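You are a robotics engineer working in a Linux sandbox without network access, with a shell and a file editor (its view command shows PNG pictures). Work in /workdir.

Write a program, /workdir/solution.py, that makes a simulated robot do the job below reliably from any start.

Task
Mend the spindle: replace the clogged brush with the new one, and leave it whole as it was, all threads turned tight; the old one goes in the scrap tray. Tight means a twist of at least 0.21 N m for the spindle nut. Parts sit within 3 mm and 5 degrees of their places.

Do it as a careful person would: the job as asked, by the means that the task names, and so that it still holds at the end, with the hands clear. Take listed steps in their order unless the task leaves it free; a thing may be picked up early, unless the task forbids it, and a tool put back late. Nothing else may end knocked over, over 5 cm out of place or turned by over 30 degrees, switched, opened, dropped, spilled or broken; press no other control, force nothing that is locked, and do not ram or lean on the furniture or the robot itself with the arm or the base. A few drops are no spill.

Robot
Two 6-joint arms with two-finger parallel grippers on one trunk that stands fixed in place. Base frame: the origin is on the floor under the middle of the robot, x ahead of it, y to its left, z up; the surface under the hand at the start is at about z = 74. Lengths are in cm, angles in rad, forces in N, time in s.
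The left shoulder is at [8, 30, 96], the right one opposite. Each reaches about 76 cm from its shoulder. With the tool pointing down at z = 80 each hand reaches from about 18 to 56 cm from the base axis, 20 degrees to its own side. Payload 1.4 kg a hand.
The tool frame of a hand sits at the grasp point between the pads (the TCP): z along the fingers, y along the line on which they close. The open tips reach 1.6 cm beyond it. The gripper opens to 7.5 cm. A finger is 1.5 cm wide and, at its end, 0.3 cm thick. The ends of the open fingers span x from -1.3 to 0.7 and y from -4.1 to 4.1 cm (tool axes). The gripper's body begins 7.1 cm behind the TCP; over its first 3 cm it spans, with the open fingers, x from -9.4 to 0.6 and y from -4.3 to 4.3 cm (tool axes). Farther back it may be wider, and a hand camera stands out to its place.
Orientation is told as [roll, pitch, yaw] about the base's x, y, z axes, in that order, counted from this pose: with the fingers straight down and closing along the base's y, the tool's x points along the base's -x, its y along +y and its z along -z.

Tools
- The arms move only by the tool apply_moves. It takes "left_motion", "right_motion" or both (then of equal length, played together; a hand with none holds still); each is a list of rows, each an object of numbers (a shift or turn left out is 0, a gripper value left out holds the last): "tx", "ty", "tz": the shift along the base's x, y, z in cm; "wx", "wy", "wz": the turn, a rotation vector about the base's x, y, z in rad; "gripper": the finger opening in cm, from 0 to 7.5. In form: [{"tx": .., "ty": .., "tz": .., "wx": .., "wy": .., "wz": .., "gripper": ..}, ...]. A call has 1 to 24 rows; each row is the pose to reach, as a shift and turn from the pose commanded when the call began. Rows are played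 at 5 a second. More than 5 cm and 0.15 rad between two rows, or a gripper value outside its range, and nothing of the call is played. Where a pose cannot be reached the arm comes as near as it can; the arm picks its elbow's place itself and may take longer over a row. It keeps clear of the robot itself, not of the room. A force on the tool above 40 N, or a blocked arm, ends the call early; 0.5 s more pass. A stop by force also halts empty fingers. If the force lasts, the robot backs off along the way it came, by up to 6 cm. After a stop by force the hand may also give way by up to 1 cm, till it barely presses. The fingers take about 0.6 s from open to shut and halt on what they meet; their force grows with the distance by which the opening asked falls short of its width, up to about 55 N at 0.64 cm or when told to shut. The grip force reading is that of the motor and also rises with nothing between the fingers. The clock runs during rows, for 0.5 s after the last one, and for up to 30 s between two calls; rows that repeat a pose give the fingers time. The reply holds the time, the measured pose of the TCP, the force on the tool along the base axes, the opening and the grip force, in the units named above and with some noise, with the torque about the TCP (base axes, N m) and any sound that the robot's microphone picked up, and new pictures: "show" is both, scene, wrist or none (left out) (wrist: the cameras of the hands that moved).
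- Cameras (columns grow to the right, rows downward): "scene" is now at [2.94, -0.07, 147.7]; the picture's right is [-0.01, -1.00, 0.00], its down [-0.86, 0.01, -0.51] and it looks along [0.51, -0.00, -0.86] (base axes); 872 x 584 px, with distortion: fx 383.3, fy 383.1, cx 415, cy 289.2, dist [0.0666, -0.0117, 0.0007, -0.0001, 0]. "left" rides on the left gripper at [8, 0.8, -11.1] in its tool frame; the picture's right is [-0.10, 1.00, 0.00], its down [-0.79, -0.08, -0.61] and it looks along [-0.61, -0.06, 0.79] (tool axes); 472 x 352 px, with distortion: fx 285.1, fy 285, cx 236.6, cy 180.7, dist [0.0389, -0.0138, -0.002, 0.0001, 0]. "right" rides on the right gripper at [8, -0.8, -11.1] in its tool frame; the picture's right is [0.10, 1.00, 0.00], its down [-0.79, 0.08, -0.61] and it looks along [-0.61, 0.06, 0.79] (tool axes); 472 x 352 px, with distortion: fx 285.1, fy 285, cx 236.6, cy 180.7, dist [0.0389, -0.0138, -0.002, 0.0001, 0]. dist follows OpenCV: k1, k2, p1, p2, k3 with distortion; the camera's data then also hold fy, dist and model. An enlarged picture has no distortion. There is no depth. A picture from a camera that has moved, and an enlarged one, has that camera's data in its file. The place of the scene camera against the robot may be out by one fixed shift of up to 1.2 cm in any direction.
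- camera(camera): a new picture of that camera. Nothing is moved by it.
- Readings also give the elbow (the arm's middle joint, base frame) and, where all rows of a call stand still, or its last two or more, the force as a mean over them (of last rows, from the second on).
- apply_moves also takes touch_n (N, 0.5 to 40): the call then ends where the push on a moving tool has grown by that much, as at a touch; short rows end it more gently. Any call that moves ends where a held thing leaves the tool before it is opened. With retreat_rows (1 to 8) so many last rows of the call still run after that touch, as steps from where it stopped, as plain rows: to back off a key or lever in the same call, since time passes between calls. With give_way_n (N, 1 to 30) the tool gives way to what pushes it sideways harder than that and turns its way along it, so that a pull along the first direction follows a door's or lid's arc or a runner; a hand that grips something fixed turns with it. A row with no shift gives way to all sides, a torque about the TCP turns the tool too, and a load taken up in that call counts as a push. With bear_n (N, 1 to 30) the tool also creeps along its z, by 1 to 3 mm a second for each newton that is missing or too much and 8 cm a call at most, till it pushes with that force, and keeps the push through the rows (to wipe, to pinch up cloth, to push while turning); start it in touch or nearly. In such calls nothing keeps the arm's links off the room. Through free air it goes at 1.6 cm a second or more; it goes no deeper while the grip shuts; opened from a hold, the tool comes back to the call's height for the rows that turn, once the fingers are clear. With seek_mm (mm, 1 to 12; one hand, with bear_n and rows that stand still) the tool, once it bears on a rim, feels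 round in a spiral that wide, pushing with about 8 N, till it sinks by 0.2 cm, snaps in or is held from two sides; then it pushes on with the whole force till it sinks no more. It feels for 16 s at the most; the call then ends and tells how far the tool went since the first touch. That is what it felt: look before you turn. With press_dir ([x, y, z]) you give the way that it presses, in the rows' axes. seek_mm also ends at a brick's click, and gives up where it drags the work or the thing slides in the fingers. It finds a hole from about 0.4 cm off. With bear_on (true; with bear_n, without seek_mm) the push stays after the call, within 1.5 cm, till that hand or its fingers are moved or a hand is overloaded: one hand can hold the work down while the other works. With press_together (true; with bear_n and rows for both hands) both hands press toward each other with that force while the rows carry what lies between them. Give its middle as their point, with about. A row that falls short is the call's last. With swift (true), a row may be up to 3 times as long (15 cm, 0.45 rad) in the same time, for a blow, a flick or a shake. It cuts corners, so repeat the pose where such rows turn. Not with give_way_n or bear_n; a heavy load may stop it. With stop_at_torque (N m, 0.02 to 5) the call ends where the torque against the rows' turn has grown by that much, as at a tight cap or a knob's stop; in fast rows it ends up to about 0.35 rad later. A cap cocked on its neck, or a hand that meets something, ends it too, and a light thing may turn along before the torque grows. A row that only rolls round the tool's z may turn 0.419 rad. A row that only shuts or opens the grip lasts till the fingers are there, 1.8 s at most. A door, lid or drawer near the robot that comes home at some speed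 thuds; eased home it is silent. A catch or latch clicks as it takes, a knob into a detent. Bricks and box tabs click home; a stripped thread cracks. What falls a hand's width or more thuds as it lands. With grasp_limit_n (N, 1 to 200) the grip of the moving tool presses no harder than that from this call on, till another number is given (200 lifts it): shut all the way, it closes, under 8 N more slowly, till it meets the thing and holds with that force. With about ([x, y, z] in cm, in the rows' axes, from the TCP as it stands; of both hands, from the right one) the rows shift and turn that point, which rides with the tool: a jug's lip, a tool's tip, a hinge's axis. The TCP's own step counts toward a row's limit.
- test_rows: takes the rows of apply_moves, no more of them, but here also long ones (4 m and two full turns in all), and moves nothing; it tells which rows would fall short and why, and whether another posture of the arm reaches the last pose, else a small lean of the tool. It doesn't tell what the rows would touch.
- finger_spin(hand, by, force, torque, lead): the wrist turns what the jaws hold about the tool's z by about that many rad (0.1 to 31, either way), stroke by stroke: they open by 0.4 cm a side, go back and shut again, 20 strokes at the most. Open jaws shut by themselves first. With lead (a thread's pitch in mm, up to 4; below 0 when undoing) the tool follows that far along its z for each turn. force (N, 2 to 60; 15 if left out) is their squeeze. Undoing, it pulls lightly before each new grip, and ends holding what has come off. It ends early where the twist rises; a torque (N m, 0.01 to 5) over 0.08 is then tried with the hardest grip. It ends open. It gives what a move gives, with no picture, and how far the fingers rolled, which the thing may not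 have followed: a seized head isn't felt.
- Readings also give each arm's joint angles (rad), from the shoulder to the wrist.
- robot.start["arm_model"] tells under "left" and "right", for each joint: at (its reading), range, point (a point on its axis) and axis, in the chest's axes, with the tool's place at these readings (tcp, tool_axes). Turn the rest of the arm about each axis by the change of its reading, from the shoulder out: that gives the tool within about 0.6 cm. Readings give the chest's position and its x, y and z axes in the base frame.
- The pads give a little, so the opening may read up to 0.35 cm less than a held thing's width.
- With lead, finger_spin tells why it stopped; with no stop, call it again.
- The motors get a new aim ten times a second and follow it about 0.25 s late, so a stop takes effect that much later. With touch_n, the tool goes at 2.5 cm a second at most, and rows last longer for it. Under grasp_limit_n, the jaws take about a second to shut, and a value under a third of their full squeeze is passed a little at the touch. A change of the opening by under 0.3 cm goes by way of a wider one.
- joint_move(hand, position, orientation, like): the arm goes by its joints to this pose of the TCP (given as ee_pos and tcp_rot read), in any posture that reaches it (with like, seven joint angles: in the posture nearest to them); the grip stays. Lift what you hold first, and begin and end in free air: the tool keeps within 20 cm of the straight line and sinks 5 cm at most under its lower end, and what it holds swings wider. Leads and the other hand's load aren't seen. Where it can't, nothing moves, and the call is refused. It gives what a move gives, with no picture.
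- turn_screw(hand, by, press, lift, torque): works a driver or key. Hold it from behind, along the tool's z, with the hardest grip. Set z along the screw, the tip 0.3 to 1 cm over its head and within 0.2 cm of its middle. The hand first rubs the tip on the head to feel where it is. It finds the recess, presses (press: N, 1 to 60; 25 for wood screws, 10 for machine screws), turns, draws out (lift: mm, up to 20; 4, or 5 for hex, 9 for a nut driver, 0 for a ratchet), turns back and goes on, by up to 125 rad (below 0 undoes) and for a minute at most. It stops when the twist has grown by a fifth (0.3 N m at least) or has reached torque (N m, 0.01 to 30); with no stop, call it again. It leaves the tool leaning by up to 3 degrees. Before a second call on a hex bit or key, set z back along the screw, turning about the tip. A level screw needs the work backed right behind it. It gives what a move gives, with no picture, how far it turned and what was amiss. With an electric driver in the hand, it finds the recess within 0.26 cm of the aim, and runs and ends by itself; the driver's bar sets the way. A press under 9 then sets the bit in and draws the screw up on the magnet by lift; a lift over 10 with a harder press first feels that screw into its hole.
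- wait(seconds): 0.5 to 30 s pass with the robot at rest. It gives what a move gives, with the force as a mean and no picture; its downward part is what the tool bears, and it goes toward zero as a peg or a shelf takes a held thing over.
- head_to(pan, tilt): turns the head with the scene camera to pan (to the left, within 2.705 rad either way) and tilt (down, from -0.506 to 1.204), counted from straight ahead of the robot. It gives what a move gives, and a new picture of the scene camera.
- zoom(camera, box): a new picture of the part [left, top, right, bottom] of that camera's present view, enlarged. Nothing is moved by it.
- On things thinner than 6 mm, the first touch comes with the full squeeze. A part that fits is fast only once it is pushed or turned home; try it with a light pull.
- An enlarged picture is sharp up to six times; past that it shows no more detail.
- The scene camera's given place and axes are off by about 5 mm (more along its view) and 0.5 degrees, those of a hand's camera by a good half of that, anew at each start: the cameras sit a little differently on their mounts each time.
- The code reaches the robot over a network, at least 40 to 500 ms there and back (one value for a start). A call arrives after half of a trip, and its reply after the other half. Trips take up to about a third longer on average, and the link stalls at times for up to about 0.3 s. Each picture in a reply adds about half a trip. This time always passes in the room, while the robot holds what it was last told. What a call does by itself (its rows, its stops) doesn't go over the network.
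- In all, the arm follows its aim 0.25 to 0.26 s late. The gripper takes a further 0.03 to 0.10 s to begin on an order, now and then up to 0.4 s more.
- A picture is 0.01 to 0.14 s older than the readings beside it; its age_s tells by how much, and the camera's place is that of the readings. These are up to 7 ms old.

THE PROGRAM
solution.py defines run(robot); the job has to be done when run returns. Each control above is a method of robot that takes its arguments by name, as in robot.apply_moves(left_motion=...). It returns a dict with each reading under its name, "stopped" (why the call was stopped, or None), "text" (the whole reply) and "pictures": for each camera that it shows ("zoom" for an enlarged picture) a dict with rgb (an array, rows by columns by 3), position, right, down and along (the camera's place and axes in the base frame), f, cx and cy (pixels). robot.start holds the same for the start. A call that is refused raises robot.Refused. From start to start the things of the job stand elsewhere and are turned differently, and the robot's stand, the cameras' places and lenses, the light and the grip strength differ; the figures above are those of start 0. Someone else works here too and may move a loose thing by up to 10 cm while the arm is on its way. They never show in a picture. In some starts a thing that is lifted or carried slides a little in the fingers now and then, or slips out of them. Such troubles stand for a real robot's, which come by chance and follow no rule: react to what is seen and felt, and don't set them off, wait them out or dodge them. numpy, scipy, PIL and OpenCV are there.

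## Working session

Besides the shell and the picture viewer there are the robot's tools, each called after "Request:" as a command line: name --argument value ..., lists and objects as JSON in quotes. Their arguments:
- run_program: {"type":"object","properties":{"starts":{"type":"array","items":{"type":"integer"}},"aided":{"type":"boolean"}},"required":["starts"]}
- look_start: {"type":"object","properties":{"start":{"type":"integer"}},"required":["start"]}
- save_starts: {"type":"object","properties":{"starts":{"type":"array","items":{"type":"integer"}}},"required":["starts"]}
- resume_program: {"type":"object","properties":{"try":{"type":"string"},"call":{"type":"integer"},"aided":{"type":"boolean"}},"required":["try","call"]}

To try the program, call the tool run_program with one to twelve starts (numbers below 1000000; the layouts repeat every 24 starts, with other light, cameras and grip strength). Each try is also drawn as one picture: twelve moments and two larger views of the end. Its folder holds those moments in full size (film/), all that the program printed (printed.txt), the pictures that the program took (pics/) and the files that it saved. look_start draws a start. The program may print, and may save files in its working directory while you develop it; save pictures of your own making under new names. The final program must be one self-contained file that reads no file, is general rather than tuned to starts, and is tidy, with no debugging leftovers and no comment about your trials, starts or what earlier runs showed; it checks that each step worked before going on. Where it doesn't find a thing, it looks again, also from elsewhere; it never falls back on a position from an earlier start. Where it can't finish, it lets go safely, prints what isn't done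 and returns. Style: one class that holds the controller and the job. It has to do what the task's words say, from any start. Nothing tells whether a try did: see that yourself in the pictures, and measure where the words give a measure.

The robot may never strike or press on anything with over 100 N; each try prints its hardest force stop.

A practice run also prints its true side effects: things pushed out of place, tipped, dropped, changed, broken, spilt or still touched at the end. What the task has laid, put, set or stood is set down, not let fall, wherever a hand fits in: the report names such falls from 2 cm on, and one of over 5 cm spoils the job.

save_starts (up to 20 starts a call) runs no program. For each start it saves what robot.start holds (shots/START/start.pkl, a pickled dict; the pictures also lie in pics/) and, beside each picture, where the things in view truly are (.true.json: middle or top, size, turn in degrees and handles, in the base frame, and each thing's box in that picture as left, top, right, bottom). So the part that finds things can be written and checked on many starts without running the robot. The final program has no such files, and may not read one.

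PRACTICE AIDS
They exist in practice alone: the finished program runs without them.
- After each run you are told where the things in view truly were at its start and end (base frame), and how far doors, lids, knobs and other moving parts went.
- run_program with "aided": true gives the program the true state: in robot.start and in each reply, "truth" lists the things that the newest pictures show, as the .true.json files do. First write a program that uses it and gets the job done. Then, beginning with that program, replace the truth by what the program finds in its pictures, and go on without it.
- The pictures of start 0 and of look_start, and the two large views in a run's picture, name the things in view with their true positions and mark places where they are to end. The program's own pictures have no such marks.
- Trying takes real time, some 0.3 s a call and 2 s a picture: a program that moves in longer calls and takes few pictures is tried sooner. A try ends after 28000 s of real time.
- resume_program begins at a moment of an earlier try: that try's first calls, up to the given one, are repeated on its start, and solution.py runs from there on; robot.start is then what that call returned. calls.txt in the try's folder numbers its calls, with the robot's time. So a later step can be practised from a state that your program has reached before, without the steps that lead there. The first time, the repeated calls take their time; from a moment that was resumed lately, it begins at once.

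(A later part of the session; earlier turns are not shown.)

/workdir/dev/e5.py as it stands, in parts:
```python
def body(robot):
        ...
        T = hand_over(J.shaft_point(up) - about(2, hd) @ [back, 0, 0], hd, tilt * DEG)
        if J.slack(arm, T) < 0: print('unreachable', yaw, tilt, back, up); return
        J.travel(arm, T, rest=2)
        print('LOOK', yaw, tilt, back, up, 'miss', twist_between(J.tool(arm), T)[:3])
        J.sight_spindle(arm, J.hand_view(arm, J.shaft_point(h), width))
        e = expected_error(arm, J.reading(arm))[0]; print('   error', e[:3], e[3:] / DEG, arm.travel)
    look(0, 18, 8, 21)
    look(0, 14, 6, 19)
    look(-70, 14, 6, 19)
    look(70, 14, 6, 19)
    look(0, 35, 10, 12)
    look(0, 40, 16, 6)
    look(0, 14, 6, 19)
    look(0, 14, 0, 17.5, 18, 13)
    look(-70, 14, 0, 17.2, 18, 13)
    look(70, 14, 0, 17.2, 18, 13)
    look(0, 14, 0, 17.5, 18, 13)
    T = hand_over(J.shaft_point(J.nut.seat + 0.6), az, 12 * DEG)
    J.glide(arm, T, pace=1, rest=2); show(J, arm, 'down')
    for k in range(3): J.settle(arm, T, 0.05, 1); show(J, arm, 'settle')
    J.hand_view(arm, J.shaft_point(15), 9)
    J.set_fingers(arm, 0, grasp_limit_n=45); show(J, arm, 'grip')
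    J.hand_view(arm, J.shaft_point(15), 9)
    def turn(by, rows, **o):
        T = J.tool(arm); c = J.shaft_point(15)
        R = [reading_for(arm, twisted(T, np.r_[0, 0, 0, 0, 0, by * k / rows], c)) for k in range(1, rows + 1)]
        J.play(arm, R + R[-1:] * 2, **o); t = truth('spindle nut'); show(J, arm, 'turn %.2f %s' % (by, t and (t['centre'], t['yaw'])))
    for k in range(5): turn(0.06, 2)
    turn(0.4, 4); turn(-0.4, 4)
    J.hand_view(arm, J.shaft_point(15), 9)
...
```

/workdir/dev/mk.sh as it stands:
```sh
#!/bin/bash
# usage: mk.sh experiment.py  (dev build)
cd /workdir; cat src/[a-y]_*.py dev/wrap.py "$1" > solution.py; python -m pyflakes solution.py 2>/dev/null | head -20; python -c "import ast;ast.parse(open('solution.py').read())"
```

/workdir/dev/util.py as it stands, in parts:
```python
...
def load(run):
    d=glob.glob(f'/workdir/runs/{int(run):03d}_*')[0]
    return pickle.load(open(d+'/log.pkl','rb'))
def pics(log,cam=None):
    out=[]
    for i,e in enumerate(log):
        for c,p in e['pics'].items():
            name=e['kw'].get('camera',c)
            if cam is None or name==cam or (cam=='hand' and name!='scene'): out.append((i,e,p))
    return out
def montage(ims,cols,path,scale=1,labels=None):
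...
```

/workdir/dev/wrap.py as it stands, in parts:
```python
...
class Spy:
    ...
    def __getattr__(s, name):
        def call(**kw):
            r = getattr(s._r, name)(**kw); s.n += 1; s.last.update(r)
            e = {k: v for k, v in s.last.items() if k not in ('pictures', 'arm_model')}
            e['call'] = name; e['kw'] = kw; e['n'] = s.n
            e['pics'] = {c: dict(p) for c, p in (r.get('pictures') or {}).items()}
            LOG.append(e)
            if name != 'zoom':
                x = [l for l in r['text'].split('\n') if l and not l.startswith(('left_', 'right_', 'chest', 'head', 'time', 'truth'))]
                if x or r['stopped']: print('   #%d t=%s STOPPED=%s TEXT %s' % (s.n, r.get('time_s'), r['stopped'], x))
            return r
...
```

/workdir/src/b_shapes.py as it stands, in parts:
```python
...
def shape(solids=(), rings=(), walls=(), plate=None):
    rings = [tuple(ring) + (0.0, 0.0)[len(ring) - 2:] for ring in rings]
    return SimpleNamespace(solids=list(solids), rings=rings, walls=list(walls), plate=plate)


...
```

```bash
cd /workdir && grep -v "joints allow" runs/009_start2/printed.txt | cut -c1-220
cat >> dev/util.py <<'EOF'
def load2(run):
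    d=glob.glob(f'/workdir/runs/{int(run):03d}_*')[0]
    D=pickle.load(open(d+'/log.pkl','rb'))
    for e in D['log']:
        for p in e['pics'].values(): p['rgb']=cv2.imdecode(p['rgb'],1)
    return D
def overlay(D,k,raw=False):
    f=D['fits'][k]; p=list(D['log'][f['pic']]['pics'].values())[0]; im=p['rgb'].copy()
    if not raw:
        c=np.unpackbits(f['covered'])[:im.shape[0]*im.shape[1]].reshape(im.shape[:2])>0
        im[c]=im[c]//2+np.array([40,0,40],np.uint8)
        for a,ww in zip(f['px'],f['w']): cv2.circle(im,tuple(np.round(a*8).astype(int)),8,(0,255,0) if ww>.3 else (255,0,255),-1,8,3)
    return cv2.resize(im,(472,351),interpolation=cv2.INTER_AREA)
EOF
cat > dev/fits.py <<'EOF'
# usage: fits.py run [first last | k,k,k] : overlays of fits -> view/a.png
from util import *
D=load2(sys.argv[1]); n=len(D['fits'])
a=[x for x in sys.argv[2:] if x!='raw']
ks=list(range(n))[:20] if not a else [int(k) for k in a[0].split(',')] if len(a)==1 else list(range(int(a[0]),min(n,int(a[1]))))
montage([overlay(D,k,'raw' in sys.argv) for k in ks],min(4,len(ks)),'/workdir/view/a.png',labels=['%d %s %.2f'%(k,D['fits'][k]['who'][:9],D['fits'][k]['res']['support']) for k in ks])
EOF
cat > dev/pics.py <<'EOF'
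# usage: pics.py run firstcall lastcall : raw pictures -> view/a.png
from util import *
D=load2(sys.argv[1]); P=[(e['n'],p) for e in D['log'] for p in e['pics'].values() if int(sys.argv[2])<=e['n']<=int(sys.argv[3])][:20]
montage([cv2.resize(p['rgb'],(472,351),interpolation=cv2.INTER_AREA) for n,p in P],min(4,len(P)),'/workdir/view/a.png',labels=['#%d'%n for n,p in P])
EOF
python dev/fits.py 9
```

```text
   fit0 #1 learn_mount sup 0.91 n 76 d [ 0.23 -0.15  0.1 ] deg [ 0.24 -0.11 -0.12] sd [0.01 0.01 0.03] [0.15 0.18 0.19]
   fit1 #2 learn_mount sup 0.93 n 76 d [0.26 0.46 0.07] deg [-0.04 -0.02 -0.13] sd [0.01 0.01 0.03] [0.15 0.18 0.19]
   fit2 #7 survey sup 0.75 n 448 d [-0.55 -0.   -0.01] deg [ 0.   -0.   -0.58] sd [0.01 0.   0.01] [0.01 0.01 0.06]
spindle [49.43  9.02 73.99] tray [47.73 24.98 74.  ] brush [29.12 -0.74 74.  ] leaflet [62.07 12.13 74.  ]
LOOK 0 18 8 21 miss [ 0.05 -0.05 -0.24]
   fit3 #9 sight_spindle sup 0.78 n 394 d [-0.1   0.12 -0.08] deg [1.85 0.59 2.91] sd [0.05 0.04 0.03] [0.07 0.1  0.15]
   error [ 0.09 -0.12  0.09] [-1.85 -0.59 -2.9 ] 2.144583099888332
LOOK 0 14 6 19 miss [-0.04  0.04 -0.11]
   fit4 #11 sight_spindle sup 0.79 n 411 d [-0.03 -0.02  0.12] deg [ 0.21 -0.11  0.03] sd [0.04 0.03 0.02] [0.07 0.1  0.13]
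   error [ 0.11 -0.11 -0.04] [-2.19 -0.4  -2.77] 2.4150382717745433
LOOK -70 14 6 19 miss [-0.06  0.28 -0.12]
   fit5 #13 sight_spindle sup 0.75 n 384 d [-0.06  0.37  0.03] deg [1.51 2.17 0.08] sd [0.02 0.04 0.03] [0.12 0.07 0.15]
   error [ 0.18 -0.48 -0.08] [-2.63 -1.57 -2.69] 3.8927229472043186
unreachable 70 14 6 19
LOOK 0 35 10 12 miss [ 0.08 -0.16  0.41]
   fit6 #15 sight_spindle sup 0.76 n 431 d [ 0.31 -0.22 -0.13] deg [-0.09  0.04  0.17] sd [0.03 0.04 0.02] [0.09 0.14 0.17]
   error [-0.11  0.01  0.32] [-1.05 -0.97 -3.33] 6.283782335843588
LOOK 0 40 16 6 miss [-0.01 -0.03 -0.06]
   fit7 #17 sight_spindle sup 0.76 n 362 d [-0.02  0.02  0.1 ] deg [0.02 0.19 0.17] sd [0.04 0.07 0.05] [0.1  0.15 0.25]
   error [-0.14  0.01  0.3 ] [-0.81 -1.22 -3.48] 6.917652196303919
LOOK 0 14 6 19 miss [-0.15  0.23 -0.16]
   fit8 #19 sight_spindle sup 0.78 n 408 d [0.04 0.08 0.02] deg [ 0.07 -0.15  0.15] sd [0.04 0.03 0.02] [0.07 0.09 0.14]
   error [ 0.04 -0.21 -0.05] [-2.19 -0.29 -2.93] 8.920967947752004
LOOK 0 14 0 17.5 miss [ 0.08  0.02 -0.17]
   fit9 #21 sight_spindle sup 0.79 n 330 d [0.03 0.02 0.08] deg [-0.04 -0.11  0.16] sd [0.01 0.01 0.02] [0.03 0.05 0.08]
   error [ 0.01 -0.25 -0.16] [-2.13 -0.31 -3.03] 9.474267143486102
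unreachable -70 14 0 17.2
unreachable 70 14 0 17.2
LOOK 0 14 0 17.5 miss [-0.03  0.01  0.03]
   fit10 #23 sight_spindle sup 0.79 n 326 d [-0.02  0.03  0.  ] deg [-0.01 -0.01  0.01] sd [0.01 0.01 0.02] [0.04 0.04 0.08]
   error [ 0.02 -0.27 -0.16] [-2.13 -0.32 -3.04] 9.484611223918892
  #24 down t 32.6 tip [-0.09  0.01 14.96] rot [0.035, -0.185, -0.405] F [0.3, -0.4, 0.1] T [0.01, 0.01, -0.02] w 7.52 0.0
  #25 settle t 33.8 tip [-0.07 -0.02 14.87] rot [0.035, -0.185, -0.407] F [-1.7, 0.8, -0.6] T [0.0, 0.04, 0.01] w 7.52 0.1
  #26 settle t 35.0 tip [-0.05  0.03 14.87] rot [0.035, -0.185, -0.405] F [-0.6, 0.8, 0.1] T [0.03, -0.01, -0.02] w 7.52 0.1
  #26 settle t 35.0 tip [-0.05  0.03 14.87] rot [0.035, -0.185, -0.405] F [-0.6, 0.8, 0.1] T [0.03, -0.01, -0.02] w 7.52 0.1
  #28 grip t 37.4 tip [-0.04 -0.12 14.68] rot [0.029, -0.185, -0.405] F [-8.4, 3.3, -0.6] T [0.1, -0.07, -0.02] w 2.68 43.5
  #30 turn 0.06 ([49.3, 9.0, 89.1], -88.0) t 38.9 tip [-0.   -0.02 14.74] rot [0.031, -0.187, -0.366] F [-0.8, -0.3, -0.2] T [-0.1, 0.08, -0.12] w 2.68 43.8
  #31 turn 0.06 ([49.3, 9.0, 89.1], -85.0) t 40.3 tip [ 0.01 -0.01 14.74] rot [0.033, -0.194, -0.304] F [0.6, 0.9, 0.5] T [-0.15, 0.04, -0.15] w 2.68 43.5
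  #32 turn 0.06 ([49.3, 9.0, 89.1], -81.0) t 41.7 tip [ 0.01 -0.01 14.74] rot [0.034, -0.197, -0.243] F [1.9, 0.4, 0.7] T [-0.11, 0.05, -0.09] w 2.68 43.3
  #33 turn 0.06 ([49.3, 9.0, 89.1], -78.0) t 43.1 tip [ 0.   -0.02 14.74] rot [0.033, -0.201, -0.187] F [3.3, -2.5, 0.6] T [-0.11, -0.01, -0.09] w 2.68 43.6
  #34 turn 0.06 ([49.3, 9.0, 89.1], -74.0) t 44.5 tip [ 0.01 -0.04 14.74] rot [0.035, -0.201, -0.117] F [-3.7, 1.2, 0.6] T [-0.11, -0.01, -0.12] w 2.68 44.4
  #35 turn 0.40 ([49.3, 9.0, 89.1], -51.0) t 46.4 tip [ 0.05 -0.02 14.74] rot [0.037, -0.22, 0.277] F [-1.5, 0.5, 0.1] T [-0.08, -0.07, -0.06] w 2.68 43.5
  #36 turn -0.40 ([49.3, 9.0, 89.1], -73.0) t 48.1 tip [ 0.03 -0.04 14.74] rot [0.031, -0.203, -0.098] F [1.2, -2.0, 2.2] T [0.24, 0.03, 0.06] w 2.68 43.5
  #38 turn -0.06 ([49.3, 9.0, 89.1], -76.0) t 49.7 tip [ 0.01 -0.08 14.75] rot [0.033, -0.197, -0.149] F [-3.7, 1.6, 0.4] T [-0.03, -0.04, 0.1] w 2.68 44.1
  #39 turn -0.06 ([49.3, 9.0, 89.1], -79.0) t 51.1 tip [ 0.   -0.06 14.74] rot [0.032, -0.194, -0.211] F [-0.9, -0.7, -0.7] T [0.07, 0.0, 0.1] w 2.68 43.7
  #40 turn -0.06 ([49.3, 9.0, 89.1], -82.0) t 52.5 tip [ 0.01 -0.07 14.74] rot [0.03, -0.192, -0.264] F [-2.9, 0.4, 0.0] T [-0.01, 0.04, 0.13] w 2.68 43.4
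  #41 turn -0.06 ([49.3, 9.0, 89.1], -86.0) t 53.9 tip [-0.   -0.06 14.74] rot [0.028, -0.188, -0.32] F [-0.2, -0.7, -0.6] T [0.02, 0.06, 0.18] w 2.68 43.3
  #42 turn -0.06 ([49.3, 9.0, 89.1], -89.0) t 55.3 tip [ 0.   -0.06 14.73] rot [0.026, -0.19, -0.381] F [0.9, -2.3, 1.1] T [-0.06, 0.06, 0.19] w 2.68 43.8
  #43 turn -0.06 ([49.3, 9.0, 89.1], -92.0) t 56.7 tip [-0.01 -0.08 14.73] rot [0.024, -0.187, -0.433] F [-1.5, 0.0, 1.0] T [0.06, -0.12, 0.17] w 2.68 43.8
  #44 turn -0.06 ([49.3, 9.0, 89.1], -95.0) t 58.1 tip [-0.02 -0.07 14.73] rot [0.022, -0.183, -0.49] F [-3.3, 0.2, 0.1] T [0.17, -0.08, 0.25] w 2.68 44.0
  #45 turn -0.06 ([49.3, 9.0, 89.1], -98.0) t 59.5 tip [-0.04 -0.1  14.73] rot [0.021, -0.182, -0.537] F [-2.7, 1.5, 0.4] T [0.12, -0.09, 0.32] w 2.68 43.6
  #46 turn -0.06 ([49.3, 9.0, 89.1], -101.0) t 60.9 tip [-0.05 -0.09 14.72] rot [0.019, -0.18, -0.592] F [-2.3, 0.6, 1.0] T [0.02, 0.08, 0.37] w 2.68 43.1
  #47 turn -0.06 ([49.3, 9.0, 89.1], -103.0) t 62.3 tip [-0.03 -0.12 14.73] rot [0.017, -0.18, -0.654] F [1.1, -2.3, 2.3] T [-0.09, 0.04, 0.42] w 2.7 43.5
  #48 turn -0.06 ([49.3, 9.0, 89.1], -103.0) t 63.7 tip [ 0.01 -0.15 14.75] rot [0.016, -0.183, -0.716] F [-4.8, 1.3, -0.6] T [0.09, -0.09, 0.4] w 2.7 43.9
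  #49 turn -0.06 ([49.3, 9.0, 89.1], -103.0) t 65.1 tip [ 0.03 -0.15 14.75] rot [0.014, -0.183, -0.771] F [1.2, -1.7, 0.1] T [0.12, -0.05, 0.4] w 2.7 43.9
  #50 turn -0.06 ([49.3, 9.0, 89.1], -104.0) t 66.5 tip [ 0.09 -0.25 14.75] rot [0.011, -0.183, -0.84] F [-0.4, -1.7, 1.5] T [0.07, -0.08, 0.29] w 2.68 43.3
  #51 turn -0.06 ([49.3, 9.0, 89.1], -104.0) t 67.9 tip [ 0.14 -0.3  14.76] rot [0.01, -0.185, -0.921] F [-2.6, -1.5, 0.6] T [0.27, -0.23, 0.13] w 2.62 40.5
  #52 {'name': 'spindle nut', 'centre': [49.3, 9.0, 89.1], 'size': [2.8, 2.8, 1.6], 'yaw': -104.0, 'tilt': 0, 'foot_top_z': [88.3, 89.9]} t 67.9 tip [ 0.14 -0.3  14.76] rot [0.01, -0.185, -0.921] F [-2.6, -1.5, 0.6] T [0
  #53 open t 69.7 tip [ 0.04 -0.1  14.74] rot [0.011, -0.178, -0.937] F [-1.2, 0.0, -0.9] T [-0.01, -0.03, 0.06] w 7.47 0.0
  #54 {'name': 'spindle nut', 'centre': [49.3, 9.0, 89.1], 'size': [2.8, 2.8, 1.6], 'yaw': -104.0, 'tilt': 0, 'foot_top_z': [88.3, 89.9]} t 69.7 tip [ 0.04 -0.1  14.74] rot [0.011, -0.178, -0.937] F [-1.2, 0.0, -0.9] T [
DEV real 137 s cpu 5 s calls 54
```

View /workdir/view/a.png

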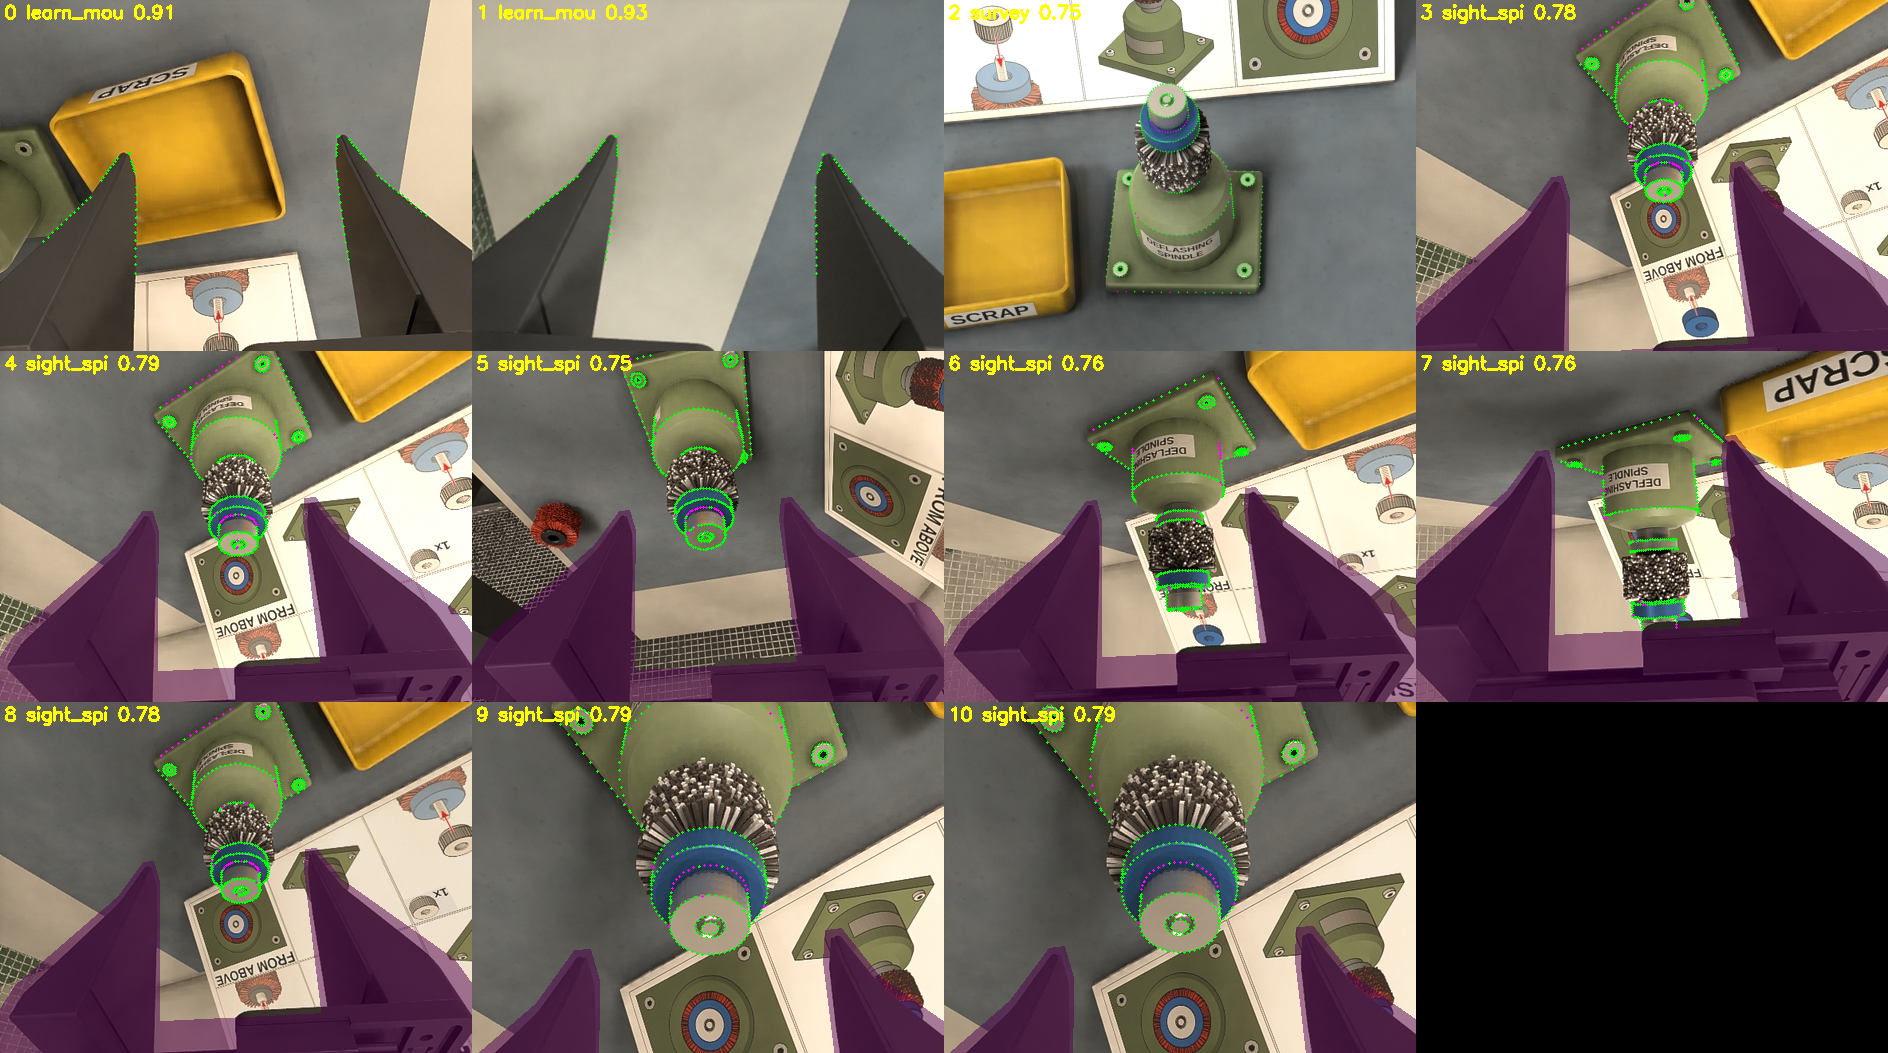

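```bash
cd /workdir && sed -i "s/'head', 'time', 'truth'))\]/'head', 'time', 'truth', 'left joints', 'right joints'))]/" dev/wrap.py && sed -i 's/grasp_limit_n=45/grasp_limit_n=200/; s/look(-70, 14, 6, 19)/look(-65, 14, 6, 18)/; s/look(70, 14, 6, 19)/look(65, 14, 6, 18)/; s/look(-70, 14, 0, 17.2/look(-50, 14, 0, 16.8/; s/look(70, 14, 0, 17.2/look(50, 14, 0, 16.8/' dev/e5.py && dev/mk.sh dev/e5.py
```

```text
(no output)
```

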